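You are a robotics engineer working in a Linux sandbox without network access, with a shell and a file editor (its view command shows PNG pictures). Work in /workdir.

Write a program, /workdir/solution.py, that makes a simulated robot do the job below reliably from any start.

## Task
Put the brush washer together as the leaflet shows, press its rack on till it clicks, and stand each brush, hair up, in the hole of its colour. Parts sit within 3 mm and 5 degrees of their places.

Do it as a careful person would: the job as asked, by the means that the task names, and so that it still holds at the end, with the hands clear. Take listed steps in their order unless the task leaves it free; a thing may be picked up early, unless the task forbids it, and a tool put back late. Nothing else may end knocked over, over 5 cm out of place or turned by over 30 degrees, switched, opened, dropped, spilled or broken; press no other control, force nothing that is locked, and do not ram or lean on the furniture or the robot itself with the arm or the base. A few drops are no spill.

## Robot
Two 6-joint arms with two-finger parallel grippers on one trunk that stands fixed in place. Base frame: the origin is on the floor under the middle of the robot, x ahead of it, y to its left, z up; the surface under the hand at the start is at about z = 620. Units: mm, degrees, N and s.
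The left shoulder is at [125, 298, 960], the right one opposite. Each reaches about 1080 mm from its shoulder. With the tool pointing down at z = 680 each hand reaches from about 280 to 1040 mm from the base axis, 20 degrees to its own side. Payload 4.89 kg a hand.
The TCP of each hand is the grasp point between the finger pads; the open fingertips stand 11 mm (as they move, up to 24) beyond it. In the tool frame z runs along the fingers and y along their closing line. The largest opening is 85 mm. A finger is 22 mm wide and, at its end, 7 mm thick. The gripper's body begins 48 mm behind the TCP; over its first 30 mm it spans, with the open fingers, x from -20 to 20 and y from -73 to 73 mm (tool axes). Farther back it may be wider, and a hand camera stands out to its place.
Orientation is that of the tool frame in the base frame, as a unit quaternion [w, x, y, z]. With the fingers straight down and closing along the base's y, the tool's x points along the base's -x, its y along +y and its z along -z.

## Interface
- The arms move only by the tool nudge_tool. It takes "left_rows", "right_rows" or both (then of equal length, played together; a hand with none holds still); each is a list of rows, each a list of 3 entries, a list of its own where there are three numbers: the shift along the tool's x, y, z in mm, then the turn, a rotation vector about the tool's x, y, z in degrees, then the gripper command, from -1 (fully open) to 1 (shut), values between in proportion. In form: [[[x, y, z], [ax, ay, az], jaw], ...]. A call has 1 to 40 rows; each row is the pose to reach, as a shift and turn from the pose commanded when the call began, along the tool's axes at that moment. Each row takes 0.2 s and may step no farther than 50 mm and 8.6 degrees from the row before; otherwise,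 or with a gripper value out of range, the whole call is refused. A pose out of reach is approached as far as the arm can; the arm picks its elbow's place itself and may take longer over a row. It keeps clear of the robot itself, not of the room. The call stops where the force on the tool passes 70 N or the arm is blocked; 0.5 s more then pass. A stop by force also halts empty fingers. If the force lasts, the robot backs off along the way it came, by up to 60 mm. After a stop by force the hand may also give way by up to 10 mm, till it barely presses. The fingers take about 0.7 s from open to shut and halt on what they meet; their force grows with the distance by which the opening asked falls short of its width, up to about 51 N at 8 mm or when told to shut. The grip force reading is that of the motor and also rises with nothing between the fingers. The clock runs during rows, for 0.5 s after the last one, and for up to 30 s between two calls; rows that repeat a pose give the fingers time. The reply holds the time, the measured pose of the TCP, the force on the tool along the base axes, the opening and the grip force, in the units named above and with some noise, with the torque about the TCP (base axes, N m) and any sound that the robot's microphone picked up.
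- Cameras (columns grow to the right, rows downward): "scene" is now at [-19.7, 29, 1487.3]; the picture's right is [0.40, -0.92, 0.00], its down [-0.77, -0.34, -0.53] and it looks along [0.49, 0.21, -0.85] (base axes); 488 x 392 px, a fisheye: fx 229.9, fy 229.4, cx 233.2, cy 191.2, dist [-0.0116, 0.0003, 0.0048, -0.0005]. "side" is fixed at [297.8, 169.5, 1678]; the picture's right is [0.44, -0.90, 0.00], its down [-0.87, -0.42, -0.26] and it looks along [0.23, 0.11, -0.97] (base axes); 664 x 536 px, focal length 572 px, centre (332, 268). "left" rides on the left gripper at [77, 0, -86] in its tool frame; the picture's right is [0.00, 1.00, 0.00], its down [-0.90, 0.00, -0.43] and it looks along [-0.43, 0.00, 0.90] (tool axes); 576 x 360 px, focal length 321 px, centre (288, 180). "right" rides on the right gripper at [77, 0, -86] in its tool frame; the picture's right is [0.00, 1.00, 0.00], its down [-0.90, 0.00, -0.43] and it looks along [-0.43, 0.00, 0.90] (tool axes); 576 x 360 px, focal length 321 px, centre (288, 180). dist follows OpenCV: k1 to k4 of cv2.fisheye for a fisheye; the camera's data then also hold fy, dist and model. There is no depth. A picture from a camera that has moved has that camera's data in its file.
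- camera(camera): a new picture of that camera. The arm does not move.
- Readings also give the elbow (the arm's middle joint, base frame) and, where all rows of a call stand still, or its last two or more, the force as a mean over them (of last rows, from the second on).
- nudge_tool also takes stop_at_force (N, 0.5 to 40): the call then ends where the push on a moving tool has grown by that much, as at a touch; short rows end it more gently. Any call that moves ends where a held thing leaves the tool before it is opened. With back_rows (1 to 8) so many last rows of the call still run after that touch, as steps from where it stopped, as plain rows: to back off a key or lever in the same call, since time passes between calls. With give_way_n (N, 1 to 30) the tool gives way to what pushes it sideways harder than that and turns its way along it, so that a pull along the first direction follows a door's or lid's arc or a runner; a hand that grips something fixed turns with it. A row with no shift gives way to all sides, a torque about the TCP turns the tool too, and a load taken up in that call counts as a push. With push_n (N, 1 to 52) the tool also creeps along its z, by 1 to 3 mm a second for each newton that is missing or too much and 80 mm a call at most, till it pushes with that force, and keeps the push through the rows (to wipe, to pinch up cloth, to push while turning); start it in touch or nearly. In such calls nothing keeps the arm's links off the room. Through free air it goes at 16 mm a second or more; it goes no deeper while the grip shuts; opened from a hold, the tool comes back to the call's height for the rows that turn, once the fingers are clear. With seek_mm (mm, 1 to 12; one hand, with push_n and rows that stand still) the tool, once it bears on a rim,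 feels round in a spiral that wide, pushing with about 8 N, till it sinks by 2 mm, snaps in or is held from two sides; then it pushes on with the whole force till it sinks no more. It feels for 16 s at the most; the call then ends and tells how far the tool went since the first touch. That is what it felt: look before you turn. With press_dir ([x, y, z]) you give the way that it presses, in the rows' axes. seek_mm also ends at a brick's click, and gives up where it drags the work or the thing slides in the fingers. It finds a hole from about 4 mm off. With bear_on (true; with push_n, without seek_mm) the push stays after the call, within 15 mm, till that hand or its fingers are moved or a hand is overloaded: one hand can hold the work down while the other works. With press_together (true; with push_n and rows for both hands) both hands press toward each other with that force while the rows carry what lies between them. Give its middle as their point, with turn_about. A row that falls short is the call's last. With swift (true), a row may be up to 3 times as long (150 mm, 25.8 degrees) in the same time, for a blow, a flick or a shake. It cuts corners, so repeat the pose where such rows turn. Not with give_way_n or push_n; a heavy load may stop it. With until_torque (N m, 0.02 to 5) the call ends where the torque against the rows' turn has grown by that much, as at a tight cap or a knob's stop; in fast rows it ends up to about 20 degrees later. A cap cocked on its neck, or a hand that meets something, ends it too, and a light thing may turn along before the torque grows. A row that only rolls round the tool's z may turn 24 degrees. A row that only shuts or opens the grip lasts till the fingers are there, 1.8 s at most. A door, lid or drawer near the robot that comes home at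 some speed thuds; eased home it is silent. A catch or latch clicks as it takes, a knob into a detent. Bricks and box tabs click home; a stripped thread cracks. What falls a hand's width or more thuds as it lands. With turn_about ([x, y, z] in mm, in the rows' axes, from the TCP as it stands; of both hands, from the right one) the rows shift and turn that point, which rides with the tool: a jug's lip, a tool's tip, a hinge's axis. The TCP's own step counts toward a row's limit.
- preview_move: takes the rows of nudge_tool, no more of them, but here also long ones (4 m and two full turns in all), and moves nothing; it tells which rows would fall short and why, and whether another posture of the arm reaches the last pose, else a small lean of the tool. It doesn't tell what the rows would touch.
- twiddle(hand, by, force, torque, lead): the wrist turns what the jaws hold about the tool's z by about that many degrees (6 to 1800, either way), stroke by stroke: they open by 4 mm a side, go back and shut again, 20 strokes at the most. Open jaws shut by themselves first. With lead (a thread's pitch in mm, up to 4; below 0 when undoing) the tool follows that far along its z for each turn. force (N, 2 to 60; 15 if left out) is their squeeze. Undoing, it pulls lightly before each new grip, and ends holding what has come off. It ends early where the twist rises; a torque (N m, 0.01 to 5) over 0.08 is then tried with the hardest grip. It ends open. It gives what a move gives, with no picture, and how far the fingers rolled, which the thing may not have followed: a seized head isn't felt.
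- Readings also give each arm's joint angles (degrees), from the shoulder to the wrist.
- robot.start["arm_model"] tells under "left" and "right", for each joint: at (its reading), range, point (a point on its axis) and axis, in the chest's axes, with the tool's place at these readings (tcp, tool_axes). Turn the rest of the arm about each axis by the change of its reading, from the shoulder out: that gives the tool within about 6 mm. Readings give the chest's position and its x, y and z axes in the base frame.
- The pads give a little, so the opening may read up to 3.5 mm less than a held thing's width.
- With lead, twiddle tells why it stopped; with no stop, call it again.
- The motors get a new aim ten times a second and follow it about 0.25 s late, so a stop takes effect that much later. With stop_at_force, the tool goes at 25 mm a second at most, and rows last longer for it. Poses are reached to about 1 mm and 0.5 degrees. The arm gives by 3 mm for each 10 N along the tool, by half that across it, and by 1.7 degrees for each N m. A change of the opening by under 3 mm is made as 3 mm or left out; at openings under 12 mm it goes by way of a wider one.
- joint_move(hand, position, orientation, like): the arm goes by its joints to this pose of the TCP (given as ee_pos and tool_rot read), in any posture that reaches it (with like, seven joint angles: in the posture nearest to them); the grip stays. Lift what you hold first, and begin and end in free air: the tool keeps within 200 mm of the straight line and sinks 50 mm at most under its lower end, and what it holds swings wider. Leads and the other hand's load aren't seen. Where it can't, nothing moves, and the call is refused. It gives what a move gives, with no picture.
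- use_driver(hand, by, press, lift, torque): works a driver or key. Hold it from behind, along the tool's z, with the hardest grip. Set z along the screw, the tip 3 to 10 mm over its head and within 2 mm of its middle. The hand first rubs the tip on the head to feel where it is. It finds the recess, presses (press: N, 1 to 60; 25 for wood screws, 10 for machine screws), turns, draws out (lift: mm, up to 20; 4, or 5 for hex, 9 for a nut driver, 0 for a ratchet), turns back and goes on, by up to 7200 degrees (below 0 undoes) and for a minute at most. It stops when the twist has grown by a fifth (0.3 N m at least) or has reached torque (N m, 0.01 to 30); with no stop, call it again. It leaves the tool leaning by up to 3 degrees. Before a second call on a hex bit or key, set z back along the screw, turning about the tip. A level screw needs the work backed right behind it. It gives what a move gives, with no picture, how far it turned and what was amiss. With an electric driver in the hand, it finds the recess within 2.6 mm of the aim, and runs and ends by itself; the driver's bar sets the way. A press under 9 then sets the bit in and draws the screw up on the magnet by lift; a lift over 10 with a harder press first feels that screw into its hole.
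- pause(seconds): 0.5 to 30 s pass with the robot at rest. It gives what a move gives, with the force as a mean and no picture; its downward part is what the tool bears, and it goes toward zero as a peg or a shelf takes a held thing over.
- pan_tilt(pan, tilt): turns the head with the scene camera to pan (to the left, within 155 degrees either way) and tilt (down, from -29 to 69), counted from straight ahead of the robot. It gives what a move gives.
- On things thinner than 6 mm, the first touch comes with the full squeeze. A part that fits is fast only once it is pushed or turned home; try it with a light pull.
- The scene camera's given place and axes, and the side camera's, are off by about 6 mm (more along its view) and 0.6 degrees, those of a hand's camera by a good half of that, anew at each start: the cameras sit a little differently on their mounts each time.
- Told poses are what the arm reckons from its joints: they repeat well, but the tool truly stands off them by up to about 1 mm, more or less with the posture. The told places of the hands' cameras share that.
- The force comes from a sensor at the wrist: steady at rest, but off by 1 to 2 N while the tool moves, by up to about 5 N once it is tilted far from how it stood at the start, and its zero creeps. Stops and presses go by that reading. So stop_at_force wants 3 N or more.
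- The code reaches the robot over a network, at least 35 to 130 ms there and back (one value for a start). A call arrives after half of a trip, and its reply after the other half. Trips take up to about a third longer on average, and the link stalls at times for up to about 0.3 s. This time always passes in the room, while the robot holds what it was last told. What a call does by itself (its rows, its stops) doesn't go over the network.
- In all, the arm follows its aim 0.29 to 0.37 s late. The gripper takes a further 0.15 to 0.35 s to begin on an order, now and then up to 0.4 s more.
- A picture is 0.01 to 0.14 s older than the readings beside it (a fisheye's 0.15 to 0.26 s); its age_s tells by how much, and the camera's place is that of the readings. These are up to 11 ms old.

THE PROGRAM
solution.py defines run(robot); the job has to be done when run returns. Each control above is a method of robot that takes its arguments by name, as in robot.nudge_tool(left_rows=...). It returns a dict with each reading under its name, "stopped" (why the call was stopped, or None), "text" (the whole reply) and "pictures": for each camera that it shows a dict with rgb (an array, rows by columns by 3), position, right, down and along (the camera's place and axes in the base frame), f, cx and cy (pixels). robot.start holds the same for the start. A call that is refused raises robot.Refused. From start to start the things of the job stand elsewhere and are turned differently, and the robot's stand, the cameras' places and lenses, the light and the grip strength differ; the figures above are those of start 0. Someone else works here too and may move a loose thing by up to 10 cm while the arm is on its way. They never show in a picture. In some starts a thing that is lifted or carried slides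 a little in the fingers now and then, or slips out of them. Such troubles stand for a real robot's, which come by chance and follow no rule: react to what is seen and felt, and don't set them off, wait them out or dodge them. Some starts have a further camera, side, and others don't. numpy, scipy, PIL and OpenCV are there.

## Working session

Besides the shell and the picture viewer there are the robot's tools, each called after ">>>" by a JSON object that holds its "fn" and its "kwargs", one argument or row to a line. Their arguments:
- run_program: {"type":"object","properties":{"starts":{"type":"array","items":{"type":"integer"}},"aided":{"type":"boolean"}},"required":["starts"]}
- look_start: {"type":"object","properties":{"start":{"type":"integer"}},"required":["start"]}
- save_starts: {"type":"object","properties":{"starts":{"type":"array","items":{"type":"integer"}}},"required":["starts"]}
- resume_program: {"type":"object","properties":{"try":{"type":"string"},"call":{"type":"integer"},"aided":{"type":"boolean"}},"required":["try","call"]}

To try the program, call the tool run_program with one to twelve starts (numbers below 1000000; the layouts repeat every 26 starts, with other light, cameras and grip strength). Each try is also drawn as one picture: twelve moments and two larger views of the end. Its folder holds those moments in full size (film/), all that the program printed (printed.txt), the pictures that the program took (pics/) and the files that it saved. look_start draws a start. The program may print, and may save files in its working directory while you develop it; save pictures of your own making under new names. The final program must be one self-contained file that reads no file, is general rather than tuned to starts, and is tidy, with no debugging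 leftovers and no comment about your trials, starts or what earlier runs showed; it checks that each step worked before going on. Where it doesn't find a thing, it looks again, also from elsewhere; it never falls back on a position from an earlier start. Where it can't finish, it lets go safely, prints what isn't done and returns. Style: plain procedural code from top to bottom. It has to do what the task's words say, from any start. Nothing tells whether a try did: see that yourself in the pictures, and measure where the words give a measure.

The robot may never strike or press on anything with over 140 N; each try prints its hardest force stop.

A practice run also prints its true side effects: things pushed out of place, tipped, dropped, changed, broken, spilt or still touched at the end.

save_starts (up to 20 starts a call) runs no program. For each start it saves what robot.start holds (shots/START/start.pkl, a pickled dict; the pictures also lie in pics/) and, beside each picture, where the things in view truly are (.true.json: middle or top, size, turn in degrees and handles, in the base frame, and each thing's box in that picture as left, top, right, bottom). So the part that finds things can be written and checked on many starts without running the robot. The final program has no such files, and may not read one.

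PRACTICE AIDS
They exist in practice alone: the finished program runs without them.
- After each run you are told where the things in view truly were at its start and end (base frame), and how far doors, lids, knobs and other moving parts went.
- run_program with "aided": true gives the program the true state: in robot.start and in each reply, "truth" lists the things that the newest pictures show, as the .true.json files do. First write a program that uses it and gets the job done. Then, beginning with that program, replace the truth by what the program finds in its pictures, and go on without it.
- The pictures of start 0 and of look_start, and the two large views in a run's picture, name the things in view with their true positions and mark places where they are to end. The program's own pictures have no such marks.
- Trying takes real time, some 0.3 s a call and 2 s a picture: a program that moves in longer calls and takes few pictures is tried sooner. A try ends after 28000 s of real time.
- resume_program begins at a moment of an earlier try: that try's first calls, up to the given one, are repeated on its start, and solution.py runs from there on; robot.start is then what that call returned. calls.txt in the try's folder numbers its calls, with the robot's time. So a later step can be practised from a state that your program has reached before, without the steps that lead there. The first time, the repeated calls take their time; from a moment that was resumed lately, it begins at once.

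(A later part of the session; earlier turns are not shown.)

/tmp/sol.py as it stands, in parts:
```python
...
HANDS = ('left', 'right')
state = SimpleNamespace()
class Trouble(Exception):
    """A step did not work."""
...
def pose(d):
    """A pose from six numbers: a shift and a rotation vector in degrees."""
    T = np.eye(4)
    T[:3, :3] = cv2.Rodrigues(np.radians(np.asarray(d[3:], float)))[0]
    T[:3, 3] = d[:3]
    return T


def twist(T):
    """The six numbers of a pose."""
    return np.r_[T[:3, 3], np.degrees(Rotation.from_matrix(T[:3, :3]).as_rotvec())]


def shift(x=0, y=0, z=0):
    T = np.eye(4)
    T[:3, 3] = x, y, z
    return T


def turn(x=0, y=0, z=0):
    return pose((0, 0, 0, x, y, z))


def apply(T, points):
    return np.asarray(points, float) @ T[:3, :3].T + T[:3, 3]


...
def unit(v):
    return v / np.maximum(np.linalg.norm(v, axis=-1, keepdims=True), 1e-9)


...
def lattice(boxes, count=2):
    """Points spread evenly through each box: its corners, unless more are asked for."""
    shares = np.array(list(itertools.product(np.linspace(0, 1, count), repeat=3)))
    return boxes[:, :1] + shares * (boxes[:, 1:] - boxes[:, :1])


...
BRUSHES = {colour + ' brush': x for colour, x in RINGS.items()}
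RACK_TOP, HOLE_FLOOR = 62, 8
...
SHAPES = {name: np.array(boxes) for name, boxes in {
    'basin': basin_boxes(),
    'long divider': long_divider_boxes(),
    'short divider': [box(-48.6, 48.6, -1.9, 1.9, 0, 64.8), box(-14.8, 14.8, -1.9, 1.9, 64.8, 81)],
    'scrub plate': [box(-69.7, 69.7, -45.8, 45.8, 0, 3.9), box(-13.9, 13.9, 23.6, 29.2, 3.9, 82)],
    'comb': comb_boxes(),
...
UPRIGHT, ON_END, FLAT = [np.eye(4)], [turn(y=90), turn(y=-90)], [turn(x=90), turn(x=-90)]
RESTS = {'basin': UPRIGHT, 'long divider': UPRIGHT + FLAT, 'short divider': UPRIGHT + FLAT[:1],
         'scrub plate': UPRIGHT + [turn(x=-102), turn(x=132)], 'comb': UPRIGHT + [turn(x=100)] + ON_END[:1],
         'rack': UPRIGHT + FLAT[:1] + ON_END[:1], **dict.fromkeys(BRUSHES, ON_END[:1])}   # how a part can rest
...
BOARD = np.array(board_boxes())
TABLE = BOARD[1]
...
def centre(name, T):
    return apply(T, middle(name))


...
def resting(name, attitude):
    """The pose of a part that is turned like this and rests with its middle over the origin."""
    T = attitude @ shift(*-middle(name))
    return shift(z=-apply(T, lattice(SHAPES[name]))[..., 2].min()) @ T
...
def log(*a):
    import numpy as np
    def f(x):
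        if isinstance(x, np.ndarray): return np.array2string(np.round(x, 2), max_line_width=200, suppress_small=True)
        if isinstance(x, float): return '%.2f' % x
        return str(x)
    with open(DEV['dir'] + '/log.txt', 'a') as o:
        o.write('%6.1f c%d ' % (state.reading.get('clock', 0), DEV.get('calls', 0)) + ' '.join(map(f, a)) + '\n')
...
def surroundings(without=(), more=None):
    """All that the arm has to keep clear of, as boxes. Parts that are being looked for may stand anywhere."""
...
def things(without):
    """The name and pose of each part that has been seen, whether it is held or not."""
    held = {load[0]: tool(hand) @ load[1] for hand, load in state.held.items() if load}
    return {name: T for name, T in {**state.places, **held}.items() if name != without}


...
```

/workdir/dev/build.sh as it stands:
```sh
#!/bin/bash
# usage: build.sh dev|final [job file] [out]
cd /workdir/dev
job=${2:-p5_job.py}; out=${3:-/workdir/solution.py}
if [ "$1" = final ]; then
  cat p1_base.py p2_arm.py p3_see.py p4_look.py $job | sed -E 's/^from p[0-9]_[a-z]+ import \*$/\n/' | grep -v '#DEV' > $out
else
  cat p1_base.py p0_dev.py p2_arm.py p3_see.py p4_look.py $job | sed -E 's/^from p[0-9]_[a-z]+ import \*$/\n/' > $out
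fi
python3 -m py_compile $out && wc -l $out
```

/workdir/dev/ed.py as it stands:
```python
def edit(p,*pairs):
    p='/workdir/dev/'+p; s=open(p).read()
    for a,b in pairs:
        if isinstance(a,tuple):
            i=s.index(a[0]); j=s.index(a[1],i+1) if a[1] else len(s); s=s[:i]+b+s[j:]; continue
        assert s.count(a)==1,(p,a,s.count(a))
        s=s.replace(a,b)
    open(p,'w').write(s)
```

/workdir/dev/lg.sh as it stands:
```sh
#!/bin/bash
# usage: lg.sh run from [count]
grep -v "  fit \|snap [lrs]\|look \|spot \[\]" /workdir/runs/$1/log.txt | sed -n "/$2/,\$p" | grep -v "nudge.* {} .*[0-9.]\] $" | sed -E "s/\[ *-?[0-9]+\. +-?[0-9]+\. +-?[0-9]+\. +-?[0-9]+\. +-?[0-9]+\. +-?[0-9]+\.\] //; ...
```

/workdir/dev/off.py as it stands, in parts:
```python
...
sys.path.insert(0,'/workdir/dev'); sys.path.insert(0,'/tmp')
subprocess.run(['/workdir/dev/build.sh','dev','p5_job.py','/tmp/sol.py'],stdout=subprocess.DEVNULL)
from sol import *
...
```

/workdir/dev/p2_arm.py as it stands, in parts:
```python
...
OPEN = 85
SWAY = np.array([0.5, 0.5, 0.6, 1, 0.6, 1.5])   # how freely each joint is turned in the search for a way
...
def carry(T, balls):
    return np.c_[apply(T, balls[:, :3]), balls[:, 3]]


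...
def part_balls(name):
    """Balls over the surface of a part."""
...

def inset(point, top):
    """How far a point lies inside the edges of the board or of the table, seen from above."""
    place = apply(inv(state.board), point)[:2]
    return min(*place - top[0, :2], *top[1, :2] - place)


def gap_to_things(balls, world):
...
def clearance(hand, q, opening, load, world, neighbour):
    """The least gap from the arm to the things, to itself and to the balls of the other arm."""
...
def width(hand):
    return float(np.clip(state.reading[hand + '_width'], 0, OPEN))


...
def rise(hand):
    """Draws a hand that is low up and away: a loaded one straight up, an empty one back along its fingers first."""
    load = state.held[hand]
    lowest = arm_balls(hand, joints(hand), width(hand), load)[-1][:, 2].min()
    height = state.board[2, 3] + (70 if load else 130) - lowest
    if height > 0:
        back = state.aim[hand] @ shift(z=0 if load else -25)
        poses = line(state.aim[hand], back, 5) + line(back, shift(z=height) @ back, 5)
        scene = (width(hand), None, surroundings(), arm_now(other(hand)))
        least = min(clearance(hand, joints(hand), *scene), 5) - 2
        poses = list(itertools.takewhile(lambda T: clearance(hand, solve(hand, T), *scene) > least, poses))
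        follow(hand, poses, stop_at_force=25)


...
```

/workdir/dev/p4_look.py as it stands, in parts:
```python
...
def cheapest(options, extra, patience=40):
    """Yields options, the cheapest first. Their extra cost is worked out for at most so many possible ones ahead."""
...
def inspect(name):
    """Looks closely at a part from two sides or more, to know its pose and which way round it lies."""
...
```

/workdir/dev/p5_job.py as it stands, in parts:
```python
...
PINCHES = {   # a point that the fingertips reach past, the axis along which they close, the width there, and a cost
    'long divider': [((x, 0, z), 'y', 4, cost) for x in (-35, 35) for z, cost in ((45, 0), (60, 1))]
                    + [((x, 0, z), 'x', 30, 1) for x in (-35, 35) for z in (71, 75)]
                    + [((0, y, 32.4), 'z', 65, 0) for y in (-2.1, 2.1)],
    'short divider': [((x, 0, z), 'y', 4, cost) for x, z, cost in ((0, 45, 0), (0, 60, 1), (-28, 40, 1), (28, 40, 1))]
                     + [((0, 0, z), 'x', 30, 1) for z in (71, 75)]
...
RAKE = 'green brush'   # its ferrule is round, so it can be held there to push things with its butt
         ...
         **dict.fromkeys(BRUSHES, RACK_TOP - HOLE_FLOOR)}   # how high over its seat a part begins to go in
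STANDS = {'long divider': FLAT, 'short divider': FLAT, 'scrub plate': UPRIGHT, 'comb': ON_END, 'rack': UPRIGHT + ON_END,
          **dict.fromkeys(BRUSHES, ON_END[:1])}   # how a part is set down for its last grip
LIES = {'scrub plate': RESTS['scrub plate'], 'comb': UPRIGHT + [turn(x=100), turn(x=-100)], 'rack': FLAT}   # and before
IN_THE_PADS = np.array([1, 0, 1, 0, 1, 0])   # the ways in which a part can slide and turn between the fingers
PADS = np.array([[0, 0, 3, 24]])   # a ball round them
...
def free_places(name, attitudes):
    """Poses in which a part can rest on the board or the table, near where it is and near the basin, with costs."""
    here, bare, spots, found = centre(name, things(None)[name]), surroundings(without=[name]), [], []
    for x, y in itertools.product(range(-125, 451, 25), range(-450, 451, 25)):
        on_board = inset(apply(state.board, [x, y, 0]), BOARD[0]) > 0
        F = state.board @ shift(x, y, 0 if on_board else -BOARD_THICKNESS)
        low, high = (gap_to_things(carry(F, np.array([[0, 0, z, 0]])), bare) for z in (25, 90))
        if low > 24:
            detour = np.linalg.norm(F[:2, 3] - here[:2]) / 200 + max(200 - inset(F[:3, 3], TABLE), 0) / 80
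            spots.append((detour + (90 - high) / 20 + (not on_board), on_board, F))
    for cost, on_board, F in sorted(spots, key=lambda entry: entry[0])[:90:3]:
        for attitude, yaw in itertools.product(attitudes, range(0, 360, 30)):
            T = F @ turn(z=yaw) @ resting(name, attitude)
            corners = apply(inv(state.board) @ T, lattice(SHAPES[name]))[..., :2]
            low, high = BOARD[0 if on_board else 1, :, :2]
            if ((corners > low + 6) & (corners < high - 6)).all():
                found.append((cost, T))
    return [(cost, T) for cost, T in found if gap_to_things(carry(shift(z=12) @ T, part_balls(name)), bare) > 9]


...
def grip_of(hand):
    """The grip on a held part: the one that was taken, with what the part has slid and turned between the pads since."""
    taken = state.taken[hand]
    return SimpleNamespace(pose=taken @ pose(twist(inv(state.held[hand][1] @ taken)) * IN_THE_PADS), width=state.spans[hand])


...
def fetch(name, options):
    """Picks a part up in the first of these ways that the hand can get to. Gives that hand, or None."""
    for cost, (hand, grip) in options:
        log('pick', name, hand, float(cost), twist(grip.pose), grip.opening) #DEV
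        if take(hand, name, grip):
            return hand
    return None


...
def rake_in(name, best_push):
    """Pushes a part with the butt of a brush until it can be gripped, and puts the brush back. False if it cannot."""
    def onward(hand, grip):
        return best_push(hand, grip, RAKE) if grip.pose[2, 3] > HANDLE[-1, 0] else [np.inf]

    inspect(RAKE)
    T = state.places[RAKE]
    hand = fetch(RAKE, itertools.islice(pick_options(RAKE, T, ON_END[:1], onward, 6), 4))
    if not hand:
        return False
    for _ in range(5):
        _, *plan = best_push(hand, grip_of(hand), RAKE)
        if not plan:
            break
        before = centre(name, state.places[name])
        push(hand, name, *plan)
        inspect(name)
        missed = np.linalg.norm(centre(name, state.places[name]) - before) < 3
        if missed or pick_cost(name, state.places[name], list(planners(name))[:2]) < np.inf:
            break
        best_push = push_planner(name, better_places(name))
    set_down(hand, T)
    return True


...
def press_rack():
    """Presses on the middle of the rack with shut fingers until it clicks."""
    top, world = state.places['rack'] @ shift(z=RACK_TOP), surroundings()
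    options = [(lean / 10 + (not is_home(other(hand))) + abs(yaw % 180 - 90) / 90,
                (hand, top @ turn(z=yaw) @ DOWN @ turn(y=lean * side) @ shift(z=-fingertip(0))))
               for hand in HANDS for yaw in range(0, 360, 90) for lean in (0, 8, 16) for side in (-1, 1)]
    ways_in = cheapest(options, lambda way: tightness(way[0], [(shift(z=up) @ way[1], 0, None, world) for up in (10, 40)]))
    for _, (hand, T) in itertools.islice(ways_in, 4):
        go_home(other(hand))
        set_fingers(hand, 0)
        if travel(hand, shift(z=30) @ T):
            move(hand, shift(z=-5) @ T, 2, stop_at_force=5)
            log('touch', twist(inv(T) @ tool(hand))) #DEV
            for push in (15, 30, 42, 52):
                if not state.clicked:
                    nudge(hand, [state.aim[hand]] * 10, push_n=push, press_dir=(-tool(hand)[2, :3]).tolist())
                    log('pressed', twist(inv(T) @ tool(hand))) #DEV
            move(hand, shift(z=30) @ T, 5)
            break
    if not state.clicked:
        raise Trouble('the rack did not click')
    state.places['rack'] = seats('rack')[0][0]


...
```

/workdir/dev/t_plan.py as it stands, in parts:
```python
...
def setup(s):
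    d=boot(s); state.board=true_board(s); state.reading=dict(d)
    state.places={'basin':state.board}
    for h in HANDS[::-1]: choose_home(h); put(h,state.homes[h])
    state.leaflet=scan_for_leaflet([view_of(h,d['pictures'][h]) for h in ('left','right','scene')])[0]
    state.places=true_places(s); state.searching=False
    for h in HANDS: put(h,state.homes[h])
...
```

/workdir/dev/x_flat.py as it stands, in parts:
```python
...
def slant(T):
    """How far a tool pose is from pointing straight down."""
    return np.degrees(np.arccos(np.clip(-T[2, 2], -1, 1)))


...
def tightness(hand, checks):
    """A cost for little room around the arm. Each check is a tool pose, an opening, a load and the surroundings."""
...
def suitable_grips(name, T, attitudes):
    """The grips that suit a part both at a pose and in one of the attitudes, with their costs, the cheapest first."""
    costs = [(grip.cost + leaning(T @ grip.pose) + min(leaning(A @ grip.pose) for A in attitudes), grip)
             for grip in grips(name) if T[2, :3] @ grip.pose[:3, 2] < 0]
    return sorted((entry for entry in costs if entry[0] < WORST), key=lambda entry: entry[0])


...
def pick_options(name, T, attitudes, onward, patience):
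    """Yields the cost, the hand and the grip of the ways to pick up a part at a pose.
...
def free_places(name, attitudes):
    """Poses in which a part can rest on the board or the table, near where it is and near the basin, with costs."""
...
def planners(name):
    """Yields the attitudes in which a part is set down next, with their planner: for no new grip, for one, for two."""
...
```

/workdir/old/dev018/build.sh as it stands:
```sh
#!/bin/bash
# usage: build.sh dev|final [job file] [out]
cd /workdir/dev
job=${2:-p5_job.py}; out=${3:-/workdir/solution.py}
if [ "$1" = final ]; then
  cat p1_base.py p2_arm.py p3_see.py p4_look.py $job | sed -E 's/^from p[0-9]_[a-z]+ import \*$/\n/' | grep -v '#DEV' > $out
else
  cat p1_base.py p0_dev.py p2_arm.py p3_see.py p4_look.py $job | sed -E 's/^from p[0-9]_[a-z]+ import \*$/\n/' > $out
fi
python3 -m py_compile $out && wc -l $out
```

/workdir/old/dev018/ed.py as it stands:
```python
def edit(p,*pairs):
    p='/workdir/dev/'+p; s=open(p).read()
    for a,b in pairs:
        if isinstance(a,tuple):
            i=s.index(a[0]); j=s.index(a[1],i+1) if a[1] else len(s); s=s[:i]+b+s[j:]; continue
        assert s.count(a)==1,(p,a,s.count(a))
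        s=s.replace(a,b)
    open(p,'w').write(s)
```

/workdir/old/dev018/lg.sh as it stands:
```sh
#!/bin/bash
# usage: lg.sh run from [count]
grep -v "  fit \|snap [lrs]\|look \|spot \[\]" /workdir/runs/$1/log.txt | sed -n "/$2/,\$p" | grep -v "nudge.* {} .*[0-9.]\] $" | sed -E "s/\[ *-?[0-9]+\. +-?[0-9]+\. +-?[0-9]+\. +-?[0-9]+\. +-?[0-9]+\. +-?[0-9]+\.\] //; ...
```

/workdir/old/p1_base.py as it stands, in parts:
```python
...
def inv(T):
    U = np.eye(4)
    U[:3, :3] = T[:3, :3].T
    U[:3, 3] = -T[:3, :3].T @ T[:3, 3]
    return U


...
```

```bash
cd /workdir; dev/lg.sh 028_start3 "===== long" 200 170 | grep -v "nudge\|washer basin\|hold? " | head -80; grep -B8 "row 1 steps" runs/022_start136/log.txt | grep -v "  fit" | cut -c1-220 | head -24
```

```text
 121.0 c50 ===== long divider
 126.1 c53 inspect long divider 1 0.96 [ 84.47 241.28 3.27 2.8 -2.63 -89.99]
 136.3 c56 inspect long divider 2 0.93 [ 84.28 240.83 3.71 2.74 -2.74 -90.06]
 136.3 c56 pick long divider right 14.95 [ 35. -14.29 89.29 -100.84 100.84 41.77] 48
 154.9 c63 arrived [ 0.05 -0.06 0.25 0.17 0.19 -0.11]
 159.7 c65 way right 5 25
 188.2 c71 FLAT NOW
 188.2 c71 seated? long divider [ -19.73 415.93 -3.32 0.04 -127.31 126.99]
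 199.2 c75 inspect long divider 1 0.98 [ -49.48 414.62 9.99 4.26 128.42 -122.29]
 209.5 c78 inspect long divider 2 0.95 [ -49.18 414.72 9.68 4.28 128.17 -123.07]
 209.5 c78 seated? long divider [ -19.54 414.74 4.31 4.02 128.22 -123.29]
 209.5 c78 pick long divider right 21.12 [ 35. -24.03 78.86 -94.83 -94.83 -48.32] 39
 222.7 c85 arrived [-0.23 0.08 0.42 -0.35 0.21 0.05]
 227.1 c87 goal long divider 0 1.48 0
 227.1 c87 way right 4 25
 260.9 c95 hold long divider [-0.23 0.08 0.21 0.03 -0.06 0.08]
 260.9 c95 offset [ 0.23 -1.03 104.4 -0.17 -0.01 -0.18]
 265.5 c100 hold long divider [ 0.01 0.02 -0.03 -0.03 0.03 0.07]
 265.5 c100 offset [-1.21 0.24 71.28 -0.13 -0.18 -0.32]
 267.6 c101 offset [-0.04 0.82 67.88 0.42 -0.22 0.11]
 274.6 c103 down [ 0.27 0.61 11.08 0.42 -0.22 0.11]
 279.0 c104 seated [0.11 0.02 0.89 0.31 0.03 0.15]
 284.8 c110 left long divider 0.94 90.74
 284.8 c110 seated? long divider [-0.37 0.1 0.63 0.16 0.17 0.05]
 284.8 c110 ===== short divider
 301.4 c116 inspect short divider 1 0.95 [ -5.49 240.47 3.19 0.26 -0.11 -90.24]
 311.5 c119 inspect short divider 2 0.88 [ -5.89 240.74 3.53 0.28 0.12 -90.1 ]
 311.5 c119 pick short divider right 14.96 [ -0. -9.82 88.52 -106.65 106.65 34.65] 48
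 328.2 c126 arrived [-0.1 -0.44 -0.55 -0.12 0.12 -0.11]
 332.6 c128 way right 7 inf
 373.7 c135 FLAT NOW
 373.7 c135 seated? short divider [405.34 8.6 -3.8 -88.08 23.89 -23.62]
 384.7 c139 inspect short divider 1 0.99 [-42.32 354.68 3.19 -81.35 -46.87 45.65]
 394.0 c142 inspect short divider 2 0.95 [-42.19 354.89 2.98 -81.21 -46.66 45.96]
 394.0 c142 seated? short divider [405.65 10.55 -3.38 -88.22 23.97 -24.3 ]
 394.0 c142 pick short divider right 20.17 [ -0. -23.13 82.57 -100.84 -100.84 -41.77] 48
 411.9 c149 arrived [-0.02 -0.04 -0.43 -0.08 0.16 0.01]
 416.5 c151 goal short divider 0 0.69 0
 416.5 c151 way right 5 inf
 462.1 c159 hold short divider [-0.26 0.22 0.28 0.05 0.23 0.03]
 462.1 c159 offset [ 1.59 -0.59 106.01 0.41 -0.17 0.02]
 467.3 c164 hold short divider [-0.18 0.13 0.17 0.01 -0. -0.11]
 467.3 c164 offset [ 0.41 -0.56 70.83 0.05 -0.33 0.12]
 469.2 c165 offset [-0.3 0.15 68.33 0.05 0.13 0.19]
 476.1 c167 down [ 0.19 0.14 11.03 0.05 0.13 0.19]
 480.5 c168 seated [0.01 0.08 1.33 0.05 0.13 0.19]
 486.5 c174 left short divider 0.90 45.34
 486.5 c174 seated? short divider [ 0.02 0.17 0.1 -0.25 0.09 0.19]
 705.4 c258 snap left cpu 89.76
 705.4 c258 washer basin 0.89 143.04
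 705.4 c258 hold? rack 0.88 90.82
 705.4 c258 hold rack [  38.08    0.23   52.38  145.91    0.17 -105.37]
 705.4 c258 offset [  -1.38    0.34  108.28 -179.95   -0.07   -0.01]
 707.8 c259 nudge right 22 {} off 2.40 92.10 [ 0.1 -0.2 -1.7] 33.90 [ 29.  86.   5.  58. 113. 120.] right hand out of reach, approached as far as the arm can: row 5 (row 5: joint 3 at its end (1 is at the shoulder); shor
 707.8 c260 TROUBLE row 1 steps farther than a row can; nothing moved
--
 720.9 c269 snap left cpu 90.61
 720.9 c269 washer basin 0.87 149.89
 720.9 c269 hold? rack 0.89 91.31
 720.9 c269 hold rack [  37.92    0.22   52.64  145.88    0.2  -105.41]
 720.9 c269 offset [  2.03   3.94 108.03 179.82  -1.64  -0.08]
 723.3 c270 nudge right 22 {} off 2.50 91.50 [ 0.8  1.4 -1.7] 33.90 [ 29.  88.   1.  56. 113. 120.] right hand out of reach, approached as far as the arm can: row 5 (row 5: joint 3 at its end (1 is at the shoulder); shor
 723.3 c271 TROUBLE row 1 steps farther than a row can; nothing moved
--
 737.8 c275 hold? rack 1.00 32.69
 737.8 c275 hold rack [ 36.03   0.3   57.63 149.57   0.26 -99.97]
 740.5 c276 nudge right 22 {} off 32.20 83.00 [ 1.5 -0.6  0.3] 33.90 [ 27.  67.  81. 202.  86. 175.] right hand out of reach, approached as far as the arm can: row 6 (row 6: joint 6 at its end (1 is at the shoulder); sho
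 740.5 c277 TROUBLE row 1 steps farther than a row can; nothing moved
```

```bash
cd /workdir/dev; cat why.py; cat > a_.py <<'E'
from t_plan import *
setup(0); name='long divider'
print(state.ranges)
R=pose((0,0,0,78,53,53)); R=turn(z=np.degrees(np.arctan2(R[1,0],R[0,0])))@resting(name,FLAT[0])
T=state.board@shift(143,280,0)@R; state.places[name]=T
st=list(planners(name)); print([len(s[0]) for s in st])
full,bare=surroundings(more={name:T}),surroundings(without=[name])
for lvl,(att,onward) in enumerate(st):
    sg=suitable_grips(name,T,att); print(lvl,len(sg))
    n=0
    for cost,grip in sg:
        for hand in HANDS:
            P=T@grip.pose
            checks = [(P @ shift(z=-back), grip.opening, None, full) for back in (0, 25, 50)]+[(shift(z=rise) @ P, grip.width, None, bare) for rise in (0, 50)]
            c=tightness(hand,checks)
            if c<np.inf:
                n+=1
                if n<6: print('  ',hand,round(cost,1),round(c,1),grip.width,round(slant(P)),onward(hand,grip)[0])
    print('feasible picks',n)
fp=free_places(name,FLAT); print(len(fp))
sp=st[0]
from collections import Counter
ok=Counter(); tot=Counter()
for c,U in fp:
    k=tuple(apply(inv(state.board),centre(name,U))[:2].round().astype(int).tolist()); tot[k]+=1
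    if next(pick_options(name,U,*sp,3),None): ok[k]+=1
print([(k,ok[k],tot[k]) for k in tot])
E
timeout 500 python3 a_.py
```

```text
import sys; sys.path.insert(0,'/workdir/dev')
from t_plan import *
from collections import Counter
def solids_named(without=(),more=None):
    places={n:T for n,T in {**state.places,**(more or {})}.items() if n not in without}
    S={'board':[(state.board,BOARD)],'room':[(state.board,ROOM)],'lamp':[(state.board@LAMP_PLACE,LAMP)],'trunk':[(state.chest,TRUNK)],'leaflet':leaflet_solids(),**{n:[(T,SHAPES[n])] for n,T in places.items()}}
    o={}
    for k,sl in S.items():
        fr=np.array([inv(T@shift(*b.mean(0))) for T,bs in sl for b in bs]); o[k]=(fr[:,:3].reshape(-1,4).T,np.concatenate([(bs[:,1]-bs[:,0])/2 for _,bs in sl]))
    return o
def why(hand,T,opening,W):
    q=solve(hand,T)
    if q is None: return -999,'ik'
    g=arm_balls(hand,q,opening); base,upper,fore,*outer=g; names=['upper','fore','w1','w2','hand']; parts=[upper[2:],fore,*outer]
    c=[(gap_to_things(b,w),n+'-'+k) for n,b in zip(names,parts) for k,w in W.items()]
    c+=[(gap_between(np.concatenate(parts),state.parked[other(hand)]),'neighbour'),(gap_between(np.concatenate(outer),np.r_[base,upper[:-2]])-16,'self-base'),(gap_between(fore,carry(state.shoulders[hand],FOOT)),'foot'),(gap_between(outer[2],fore)+20,'hand-fore')]
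    return min(c)
{'left': array([[-165,  -90,   12,  -60,   25, -170],
       [ 165,  107,  158,  266,  155,  170]]), 'right': array([[-165,  -90,   12,  -60,   25, -170],
       [ 165,  107,  158,  266,  155,  170]])}
[1, 2]
0 480
feasible picks 0
1 2936
   left 5.2 2.0 65 9 inf
   left 5.5 2.0 65 9 inf
   left 5.8 3.4 65 9 inf
   left 6.1 3.4 65 9 inf
   left 6.3 3.9 65 9 inf
feasible picks 256
4
[((225, 400), 2, 4)]
```

```bash
cd /workdir/dev; cat > e1.py <<'E'
from ed import edit
edit('p5_job.py',
("""    here, bare, spots, found = centre(name, things(None)[name]), surroundings(without=[name]), [], []
""","""    def poses_at(cost, top, F):
        poses = [F @ turn(z=yaw) @ resting(name, attitude) for attitude in attitudes for yaw in range(0, 360, 30)]
        return [(cost, T) for T in poses if inset(apply(T, lattice(SHAPES[name])), top) > 6
                and gap_to_things(carry(shift(z=12) @ T, part_balls(name)), bare) > 9]

    here, bare, spots = centre(name, things(None)[name]), surroundings(without=[name]), []
"""),
("""            spots.append((detour + (90 - high) / 20 + (not on_board), on_board, F))
    for cost, on_board, F in sorted(spots, key=lambda entry: entry[0])[:90:3]:
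        for attitude, yaw in itertools.product(attitudes, range(0, 360, 30)):
            T = F @ turn(z=yaw) @ resting(name, attitude)
            corners = apply(inv(state.board) @ T, lattice(SHAPES[name]))[..., :2]
            low, high = BOARD[0 if on_board else 1, :, :2]
            if ((corners > low + 6) & (corners < high - 6)).all():
                found.append((cost, T))
    return [(cost, T) for cost, T in found if gap_to_things(carry(shift(z=12) @ T, part_balls(name)), bare) > 9]
""","""            spots.append((detour + (90 - high) / 20 + (not on_board), BOARD[0] if on_board else TABLE, F))
    spots.sort(key=lambda entry: entry[0])
    return sum(itertools.islice(filter(None, itertools.starmap(poses_at, spots[::3])), 30), [])
"""))
edit('p2_arm.py',
("""def inset(point, top):
    \"\"\"How far a point lies inside the edges of the board or of the table, seen from above.\"\"\"
    place = apply(inv(state.board), point)[:2]
    return min(*place - top[0, :2], *top[1, :2] - place)
""","""def inset(points, top):
    \"\"\"How far one or more points lie inside the edges of the board or of the table, seen from above.\"\"\"
    places = apply(inv(state.board), points)[..., :2]
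    return np.minimum(places - top[0, :2], top[1, :2] - places).min()
"""))
E
python3 e1.py; timeout 300 python3 a_.py
(timeout 500 python3 t_drop.py 1 long,short 1 8 > /tmp/d1.txt 2>&1 &) ; sleep 5; timeout 490 python3 t_drop.py 2 long,short 0 7 16 21 24 > /tmp/d2.txt 2>&1; sleep 5; cat /tmp/d1.txt /tmp/d2.txt
```

```text
{'left': array([[-165,  -90,   12,  -60,   25, -170],
       [ 165,  107,  158,  266,  155,  170]]), 'right': array([[-165,  -90,   12,  -60,   25, -170],
       [ 165,  107,  158,  266,  155,  170]])}
[1, 2]
0 480
feasible picks 0
1 2936
   left 5.2 2.0 65 9 inf
   left 5.5 2.0 65 9 inf
   left 5.8 3.4 65 9 inf
   left 6.1 3.4 65 9 inf
   left 6.3 3.9 65 9 inf
feasible picks 256
391
[((225, 400), 2, 4), ((250, 400), 10, 16), ((350, 400), 7, 24), ((375, 400), 7, 24), ((250, 375), 4, 6), ((250, 450), 4, 4), ((375, 425), 2, 8), ((425, 400), 6, 20), ((325, -250), 5, 15), ((300, 450), 0, 4), ((325, 450), 0, 4), ((425, 375), 0, 10), ((400, 450), 0, 4), ((350, -275), 6, 24), ((275, -200), 0, 2), ((300, -200), 0, 2), ((375, -250), 6, 24), ((375, -275), 4, 24), ((400, -250), 3, 24), ((400, -300), 4, 24), ((400, -225), 2, 20), ((350, -375), 6, 24), ((450, 400), 2, 4), ((425, 350), 0, 2), ((425, -275), 1, 20), ((350, -200), 0, 4), ((275, -375), 3, 12), ((375, -400), 5, 24), ((250, -375), 1, 6), ((275, -425), 3, 8)]
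1 long divider [136 314] att 0 lvl 1 right 35.3 slant 27/63 w 30 area 15.75 6s
1 long divider [135 352] att 0 yaw [ 15. 120. 120.] NONE 1s goals [] 43s push [inf, inf] 0s
1 long divider [137 253] att 0 lvl 1 right 29.7 slant 27/90 w 65 area 67.5 9s
1 short divider [-69 222] att 0 lvl 1 right 35.9 slant 0/90 w 65 area 67.5 5s
1 short divider [-73 241] att 0 lvl 0 right 20.7 slant 54/35 w 30 area 9.0 0s
1 short divider [120 244] att 0 lvl 1 right 47.4 slant 35/126 w 30 area 13.5 4s
8 long divider [164 231] att 1 yaw [-76.  58. -58.] NONE 1s goals [] 68s push [inf, inf] 0s
8 long divider [138 218] att 0 yaw [ 36. 106. 106.] NONE 2s goals [] 23s push [inf, inf] 0s
0 long divider [143 280] att 0 lvl 1 left 28.3 slant 17/90 w 65 area 47.25 11s
0 long divider [156 238] att 1 lvl 0 left 21.3 slant 44/45 w 30 area 13.5 0s
0 long divider [140 230] att 0 lvl 0 left 18.7 slant 36/53 w 30 area 15.75 0s
0 short divider [-66 242] att 0 lvl 0 left 21.1 slant 45/44 w 30 area 13.5 1s
0 short divider [-58 225] att 0 lvl 1 left 35.7 slant 0/90 w 65 area 67.5 7s
0 short divider [-38 173] att 0 lvl 1 left 37.7 slant 0/90 w 65 area 67.5 10s
7 long divider [160 215] att 1 lvl 1 left 33.9 slant 0/90 w 65 area 121.5 6s
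7 long divider [152 266] att 1 lvl 1 left 33.7 slant 0/90 w 65 area 121.5 6s
7 long divider [136 240] att 0 lvl 1 left 27.6 slant 8/90 w 65 area 110.25 5s
7 short divider [-54 408] att 0 lvl 1 left 34.8 slant 0/90 w 65 area 67.5 4s
7 short divider [-53 324] att 0 lvl 1 left 34.7 slant 0/90 w 65 area 67.5 8s
7 short divider [-55 323] att 0 lvl 1 left 34.8 slant 0/90 w 65 area 67.5 5s
16 long divider [135 201] att 0 lvl 1 left 22.6 slant 0/90 w 65 area 128.25 12s
16 long divider [143 192] att 0 lvl 0 left 15.1 slant 54/35 w 30 area 27.0 0s
16 long divider [145 260] att 0 lvl 0 left 12.8 slant 54/35 w 30 area 40.5 0s
16 short divider [-55 248] att 0 lvl 1 left 46.0 slant 54/90 w 65 area 11.25 16s
16 short divider [  2 155] att 0 lvl 1 left 46.5 slant 44/135 w 30 area 13.5 25s
16 short divider [-79 243] att 0 lvl 1 left 46.7 slant 53/90 w 65 area 11.25 9s
21 long divider [118 318] att 0 lvl 1 right 34.8 slant 27/63 w 30 area 20.25 5s
21 long divider [141 201] att 0 lvl 0 right 16.0 slant 45/44 w 30 area 27.0 0s
21 long divider [148 201] att 0 lvl 0 right 15.2 slant 45/44 w 30 area 27.0 0s
21 short divider [-63 242] att 0 lvl 1 right 37.8 slant 0/90 w 65 area 67.5 13s
21 short divider [-55 254] att 0 lvl 1 right 37.5 slant 0/90 w 65 area 67.5 9s
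21 short divider [142 232] att 0 lvl 0 right 22.5 slant 36/53 w 30 area 13.5 0s
24 long divider [139 285] att 0 lvl 0 right 15.1 slant 45/44 w 30 area 27.0 0s
24 long divider [153 323] att 0 lvl 0 right 20.9 slant 45/44 w 30 area 13.5 0s
24 long divider [143 325] att 1 lvl 0 right 22.4 slant 44/45 w 30 area 13.5 0s
24 short divider [-69 245] att 0 lvl 0 right 21.2 slant 45/44 w 30 area 13.5 0s
24 short divider [-61 229] att 0 yaw [58. 85. 85.] NONE 3s goals [] 1s push [inf, inf] 0s
24 short divider [-75 244] att 0 lvl 1 right 39.0 slant 0/90 w 65 area 67.5 10s
```

```bash
cd /workdir/dev; cat > e1.py <<'E'
from ed import edit
edit('p5_job.py',
("""STANDS = {'long divider': FLAT, 'short divider': FLAT, 'scrub plate': UPRIGHT, 'comb': ON_END, 'rack': UPRIGHT + ON_END,
          **dict.fromkeys(BRUSHES, ON_END[:1])}   # how a part is set down for its last grip
LIES = {'scrub plate': RESTS['scrub plate'], 'comb': UPRIGHT + [turn(x=100), turn(x=-100)], 'rack': FLAT}   # and before
""","""STANDS = {'long divider': FLAT, 'short divider': FLAT, 'comb': ON_END, 'rack': UPRIGHT + ON_END,
          'scrub plate': UPRIGHT + [turn(x=35)],   # let go on its edge like this, it settles upright
          **dict.fromkeys(BRUSHES, ON_END[:1])}   # how a part is set down for its last grip
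LIES = {'scrub plate': RESTS['scrub plate'], 'comb': UPRIGHT + [turn(x=100), turn(x=-100)], 'rack': FLAT}   # and before
"""))
E
python3 e1.py; sed -i 's/if A is not UPRIGHT\[0\] or name in(.rack.,.scrub plate.)\]/if A is not UPRIGHT[0] or name in("rack",)]/' t_drop.py
(timeout 500 python3 t_drop.py 1 scrub 1 3 12 20 8 > /tmp/d1.txt 2>&1 &) ; sleep 5; timeout 490 python3 t_drop.py 2 scrub 0 7 16 21 24 > /tmp/d2.txt 2>&1; sleep 5; cat /tmp/d1.txt /tmp/d2.txt
```

```text
1 scrub plate [ 54 387] att 0 yaw [-101.   16.  -13.] NONE 13s goals [44.2, 45.0, 45.5, 46.2] 47s push [inf, inf] 2s
1 scrub plate [ 57 391] att 1 lvl 1 right 13.3 slant 42/89 w 28 area 135.0 9s
1 scrub plate [ 38 385] att 0 yaw [-79.  77. -62.] NONE 8s goals [44.3, 45.5, 45.8, 46.2] 32s push [inf, inf] 1s
3 scrub plate [ 86 379] att 0 lvl 2 right 29.9 slant 5/108 w 28 area 135.0 7s
3 scrub plate [ 88 406] att 0 lvl 2 right 21.4 slant 11/90 w 28 area 135.0 9s
3 scrub plate [ 40 396] att 0 lvl 2 right 29.1 slant 5/108 w 28 area 135.0 10s
12 scrub plate [-122  407] att 0 lvl 0 right 11.6 slant 56/45 w 28 area 90.0 0s
12 scrub plate [-52 370] att 0 lvl 1 right 13.9 slant 56/45 w 28 area 90.0 2s
12 scrub plate [-89 410] att 1 lvl 2 right 30.7 slant 11/144 w 28 area 150.75 7s
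20 scrub plate [-14 367] att 0 yaw [-90.  57. -46.] NONE 6s goals [] 26s push [inf, inf] 0s
20 scrub plate [ -4 356] att 0 yaw [-87.  62. -50.] NONE 6s goals [] 23s push [inf, inf] 0s
20 scrub plate [-33 416] att 1 lvl 1 right 12.0 slant 42/89 w 28 area 135.0 3s
1s
0 scrub plate [-10 394] att 1 lvl 1 left 9.8 slant 42/89 w 28 area 135.0 5s
0 scrub plate [ 18 389] att 1 lvl 1 left 9.8 slant 42/89 w 28 area 135.0 4s
0 scrub plate [ -3 396] att 0 lvl 1 left 12.8 slant 47/54 w 28 area 112.5 4s
7 scrub plate [ 57 437] att 1 lvl 1 left 10.1 slant 42/89 w 28 area 135.0 4s
7 scrub plate [ 64 387] att 0 lvl 1 left 13.2 slant 47/54 w 28 area 112.5 3s
7 scrub plate [ 72 432] att 1 lvl 2 left 14.5 slant 15/117 w 28 area 135.0 10s
16 scrub plate [-14 355] att 0 lvl 2 left 21.1 slant 2/99 w 28 area 128.25 14s
16 scrub plate [ 60 325] att 1 lvl 2 left 17.1 slant 6/126 w 28 area 155.25 13s
16 scrub plate [ 66 378] att 0 lvl 1 left 13.9 slant 47/54 w 28 area 112.5 4s
21 scrub plate [ 16 396] att 1 yaw [112.  79.  35.] NONE 10s goals [43.6, 44.4, 44.7, 45.6] 34s push [inf, inf] 1s
21 scrub plate [ 29 399] att 1 yaw [  49. -144.  -64.] NONE 9s goals [42.8, 44.4, 44.4, 45.6] 30s push [inf, inf] 1s
21 scrub plate [  2 429] att 0 yaw [-98. -32.  26.] NONE 6s goals [44.8, 44.9, 45.4, 46.1] 30s push [inf, inf] 1s
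24 scrub plate [-25 329] att 0 lvl 1 right 14.1 slant 56/45 w 28 area 90.0 2s
24 scrub plate [ 82 414] att 1 yaw [  36. -151.  -67.] NONE 6s goals [41.4, 42.8, 42.8, 44.0] 28s push [inf, inf] 1s
24 scrub plate [ 46 411] att 1 lvl 1 right 11.7 slant 42/89 w 28 area 135.0 3s
```

```bash
cd /workdir/dev; grep -n '#DEV' p[1-5]*.py | grep -v "^p[0-9]_[a-z]*.py:[0-9]*: *log(\|show(" ; ./build.sh final p5_job.py /tmp/final.py; awk 'length>120{print FILENAME": "FNR": "length}' /tmp/final.py; python3 -m pyflakes /tmp/final.py 2>&1 | head; python3 - <<'E'
import ast,re
s=open('/tmp/final.py').read(); t=ast.parse(s)
names=[n.name for n in ast.walk(t) if isinstance(n,(ast.FunctionDef,ast.ClassDef))]
for n in t.body:
    if isinstance(n,ast.Assign):
        names+=[x.id for tg in n.targets for x in ast.walk(tg) if isinstance(x,ast.Name)]
for n in names:
    if len(re.findall(r'\b%s\b'%n,s))<2: print('unused',n)
for a in set(re.findall(r'state\.(\w+)',s)):
    if len(re.findall(r'state\.%s\b'%a,s))<2: print('state',a)
for f in ast.walk(t):
    if isinstance(f,ast.FunctionDef):
        st={x.id for x in ast.walk(f) if isinstance(x,ast.Name) and isinstance(x.ctx,ast.Store)}|{a.arg for a in f.args.args}
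        ld={x.id for x in ast.walk(f) if isinstance(x,ast.Name) and isinstance(x.ctx,ast.Load)}
        if st-ld-{'_'}: print(f.name,st-ld-{'_'})
E
awk 'length>120{print FNR": "$0}' /tmp/final.py; grep -n -A3 -B3 "^# -----" /tmp/final.py | head -60
```

```text
p2_arm.py:305:    state.reading = reading; log('nudge', hand, len(poses), options, 'off', *np.round(apart(poses[-1], tool(hand)), 1), force(hand), width(hand), joints(hand).round(), remarks()) #DEV
p5_job.py:678:    robot = counted(robot) #DEV
1912 /tmp/final.py
/tmp/final.py: 443: 123
/tmp/final.py: 1074: 126
/tmp/final.py: 1292: 121
/tmp/final.py: 1411: 121
/tmp/final.py: 1435: 121
/tmp/final.py: 1461: 121
/tmp/final.py: 1463: 125
/tmp/final.py: 1515: 121
/tmp/final.py: 1577: 121
/tmp/final.py: 1787: 123
python3.13: No module named pyflakes
fetch {'cost'}
443:         q = np.clip(branch[-1] + unit((aim - branch[-1]) / SWAY) * SWAY * state.random.uniform(4, 30), *state.ranges[hand])
1074:         if clearance(hand, q, width(hand) if load else OPEN, load, world, np.concatenate([neighbours[hand], *keep_out])) < 22:
1292:     for (point, axis, span, cost), angle, (corner, depth) in itertools.product(PINCHES[name], range(0, 360, 9), reaches):
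1411:     """Gives a function that tells, for a hand and a grip, the cost of a good place to set a part down, and that pose."""
1435:         return any(onward(hand, grip)[0] < np.inf for _, grip in suitable_grips(name, attitude, later) for hand in HANDS)
1461:     """The grip on a held part: the one that was taken, with what the part has slid and turned between the pads since."""
1463:     return SimpleNamespace(pose=taken @ pose(twist(inv(state.held[hand][1] @ taken)) * IN_THE_PADS), width=state.spans[hand])
1515:     """Has the other hand look at a held part from the side, clear of these tool poses. Gives the cameras that see it."""
1577: SHUT_FINGERS = SimpleNamespace(pose=DOWN @ shift(z=-fingertip(0)), width=0)   # as if they held a rod that ends with them
1787:     ways_in = cheapest(options, lambda way: tightness(way[0], [(shift(z=up) @ way[1], 0, None, world) for up in (10, 40)]))
23-    """A step did not work."""
24-
25-
26:# ---------------------------------------------------------------- poses
27-
28-def pose(d):
29-    """A pose from six numbers: a shift and a rotation vector in degrees."""
--
76-    return HANDS[1 - HANDS.index(hand)]
77-
78-
79:# ---------------------------------------------------------------- shapes
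80-
81-def box(x0, x1, y0, y1, z0, z1):
82-    return np.sort(np.array([[x0, y0, z0], [x1, y1, z1]], float), axis=0)
--
232-    return shift(z=-apply(T, lattice(SHAPES[name]))[..., 2].min()) @ T
233-
234-
235:# ---------------------------------------------------------------- the arms as a model
236-
237-UPPER_ARM, FOREARM, SIDEWAYS, WRIST, HAND_LENGTH = 425, 392, 134, 100, 242
238-JOINT_RANGE = np.array([[-165, -90, 12, -60, 25, -170], [165, 107, 158, 266, 155, 170]])
--
349-    return np.concatenate(arm_balls(hand, joints(hand), width(hand), state.held[hand] if loaded else None))
350-
351-
352:# ---------------------------------------------------------------- keeping clear
353-
354-def leaflet_solids():
355-    """The leaflet stands like a tent. Until it has been seen, a wider one stands in for it."""
--
493-            return
494-
495-
496:# ---------------------------------------------------------------- moving
497-
498-def tool(hand):
499-    w, x, y, z = state.reading[hand + '_tool_rot']
--
615-        raise Trouble(f'the {hand} arm found no way back')
616-
617-
618:# ---------------------------------------------------------------- pictures
619-
620-HUES = {'grey': [(0, 0)], 'wood': [(0.155, -0.21)], 'red': [(0.9, -0.12), (0.6, -0.05)], 'yellow': [(0.21, -1.1)],
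621-        'blue': [(-0.3, 0.42), (-0.13, 0.22)], 'teal': [(-0.8, -0.03), (-0.36, 0)],
--
739-    return free
740-
741-
742:# ---------------------------------------------------------------- fitting a part's edges to pictures
743-
744-def edge_clues(name, T, view, reach):
745-    """For each edge in sight: its place, its pull per mm, its weight, and the steps in the picture beside it."""
--
832-                           merit=(hits - 0.5) @ weights)
833-
834-
835:# ---------------------------------------------------------------- finding things in pictures
```

```bash
cd /workdir/dev; cat > e1.py <<'E'
from ed import edit
edit('p2_arm.py',
("""        q = np.clip(branch[-1] + unit((aim - branch[-1]) / SWAY) * SWAY * state.random.uniform(4, 30), *state.ranges[hand])
""","""        stride = unit((aim - branch[-1]) / SWAY) * SWAY * state.random.uniform(4, 30)
        q = np.clip(branch[-1] + stride, *state.ranges[hand])
"""))
edit('p4_look.py',
("""        load = state.held[hand]
        if clearance(hand, q, width(hand) if load else OPEN, load, world, np.concatenate([neighbours[hand], *keep_out])) < 22:
""","""        load, beside = state.held[hand], np.concatenate([neighbours[hand], *keep_out])
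        if clearance(hand, q, width(hand) if load else OPEN, load, world, beside) < 22:
"""))
edit('p5_job.py',
("""    for (point, axis, span, cost), angle, (corner, depth) in itertools.product(PINCHES[name], range(0, 360, 9), reaches):
""","""    angles = range(0, 360, 9)
    for (point, axis, span, cost), angle, (corner, depth) in itertools.product(PINCHES[name], angles, reaches):
"""),
("""the cost of a good place to set a part down, and that pose.""","""the cost and the pose of a good place to set a part down."""),
("""        return any(onward(hand, grip)[0] < np.inf for _, grip in suitable_grips(name, attitude, later) for hand in HANDS)
""","""        return any(onward(hand, grip)[0] < np.inf
                   for _, grip in suitable_grips(name, attitude, later) for hand in HANDS)
"""),
("""The grip on a held part: the one that was taken, with what the part has slid and turned between the pads since.""","""The grip on a held part: the one that was taken, with what the part has since slid and turned in the pads."""),
("""    taken = state.taken[hand]
    return SimpleNamespace(pose=taken @ pose(twist(inv(state.held[hand][1] @ taken)) * IN_THE_PADS), width=state.spans[hand])
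""","""    slide = twist(inv(state.held[hand][1] @ state.taken[hand])) * IN_THE_PADS
    return SimpleNamespace(pose=state.taken[hand] @ pose(slide), width=state.spans[hand])
"""),
("""Has the other hand look at a held part from the side, clear of these tool poses. Gives the cameras that see it.""","""Has the other hand look at a held part from the side, clear of these tool poses. Gives the cameras to use."""),
("""# as if they held a rod that ends with them""","""# as if they held a rod up to their tips"""),
("""    top, world = state.places['rack'] @ shift(z=RACK_TOP), surroundings()
""","""    def room_for(option):
        return tightness(option[0], [(shift(z=up) @ option[1], 0, None, world) for up in (10, 40)])

    top, world = state.places['rack'] @ shift(z=RACK_TOP), surroundings()
"""),
("""    ways_in = cheapest(options, lambda way: tightness(way[0], [(shift(z=up) @ way[1], 0, None, world) for up in (10, 40)]))
    for _, (hand, T) in itertools.islice(ways_in, 4):
""","""    for _, (hand, T) in itertools.islice(cheapest(options, room_for), 4):
"""),
("""    for cost, (hand, grip) in options:
        log('pick', name, hand, float(cost), twist""","""    for _, (hand, grip) in options:
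        log('pick', name, hand, float(_), twist"""),
("""    inspect(RAKE)
    T = state.places[RAKE]
""","""    inspect(RAKE)
    if name not in state.places:
        raise Trouble(f'the {name} was no longer where it had been')
    T = state.places[RAKE]
"""))
E
python3 e1.py; ./build.sh final p5_job.py /tmp/final.py; awk 'length>120{print FNR": "$0}' /tmp/final.py; grep -n "log(\|DEV\|show(" /tmp/final.py; timeout 500 python3 t_plan.py 0 3 7 12 16 21 25 | cut -c1-260
```

```text
1919 /tmp/final.py
639:    common = np.log(cv2.GaussianBlur(state.hue_counts[camera], (0, 0), 3) + 1)
661:    logs = np.log(cv2.GaussianBlur(rgb, (0, 0), 0.6) + 8)
797:    return x[np.argmax(np.log(total) @ weights - 0.5 * (((x - mean) / spread) ** 2).sum(1))]
0 homes 00 lim107 1s | lon l 1.2(0/0 w4) | sho l 1.2(0/0 w4) | scr l 1.7(0/0 w28) | com l 3.3(0/0 w8) | rac r+ 17.3(35/54 w62) 35s | red r 6.1(44/45 w10) | yel l 6.1(44/45 w10) | gre r 6.1(44/45 w10)
3 homes 30 lim0 3s | lon r 1.2(0/0 w4) | sho r 1.2(0/0 w4) | scr r 3.1(18/18 w28) | com r 3.1(0/0 w8) | rac r+ 17.5(35/54 w62) 11s | red r 6.1(44/45 w10) | yel r 6.1(44/45 w10) | gre r 6.1(44/45 w10)
7 homes 10 lim107 1s | lon l 1.2(0/0 w4) | sho l 1.2(0/0 w4) | scr l 1.6(0/0 w28) | com l 3.1(0/0 w8) | rac r+ 18.2(36/53 w62) 21s | red r 8.0(35/54 w10) | yel r 7.1(35/54 w10) | gre r 6.2(44/45 w10)
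12 homes 30 lim0 4s | lon r 1.4(8/8 w4) | sho r 1.2(0/0 w4) | scr r 3.0(18/18 w28) | com r 3.1(0/0 w8) | rac r+ 16.0(35/54 w62) 17s | red r 6.1(44/45 w10) | yel r 6.1(44/45 w10) | gre r 6.1(44/45 w10)
16 homes 20 lim107 1s | lon l 1.7(8/8 w4) | sho l 2.1(8/8 w4) | scr l 2.7(0/0 w28) | com l 4.4(0/0 w8) | rac l+ 16.4(35/54 w62) 17s | red l 7.9(44/45 w10) | yel l 6.8(53/36 w10) | gre l 6.3(44/45 w10)
21 homes 30 lim0 4s | lon r 1.5(0/0 w4) | sho r 1.2(0/0 w4) | scr r 5.9(26/26 w6) | com r 3.6(0/0 w8) | rac r+ 16.4(44/45 w62) 17s | red r 6.1(44/45 w10) | yel r 6.1(44/45 w10) | gre r 6.1(44/45 w10)
25 homes 30 lim0 4s | lon r 1.3(0/0 w4) | sho r 1.2(0/0 w4) | scr r 3.0(18/18 w28) | com r+ 22.2(45/44 w30) 8s | rac r+ 16.5(35/54 w62) 14s | red r 6.1(44/45 w10) | yel r 6.1(44/45 w10) | gre r 6.1(44/45 w10)
```

```bash
cd /workdir; dev/build.sh dev
```

```text
1997 /workdir/solution.py
```

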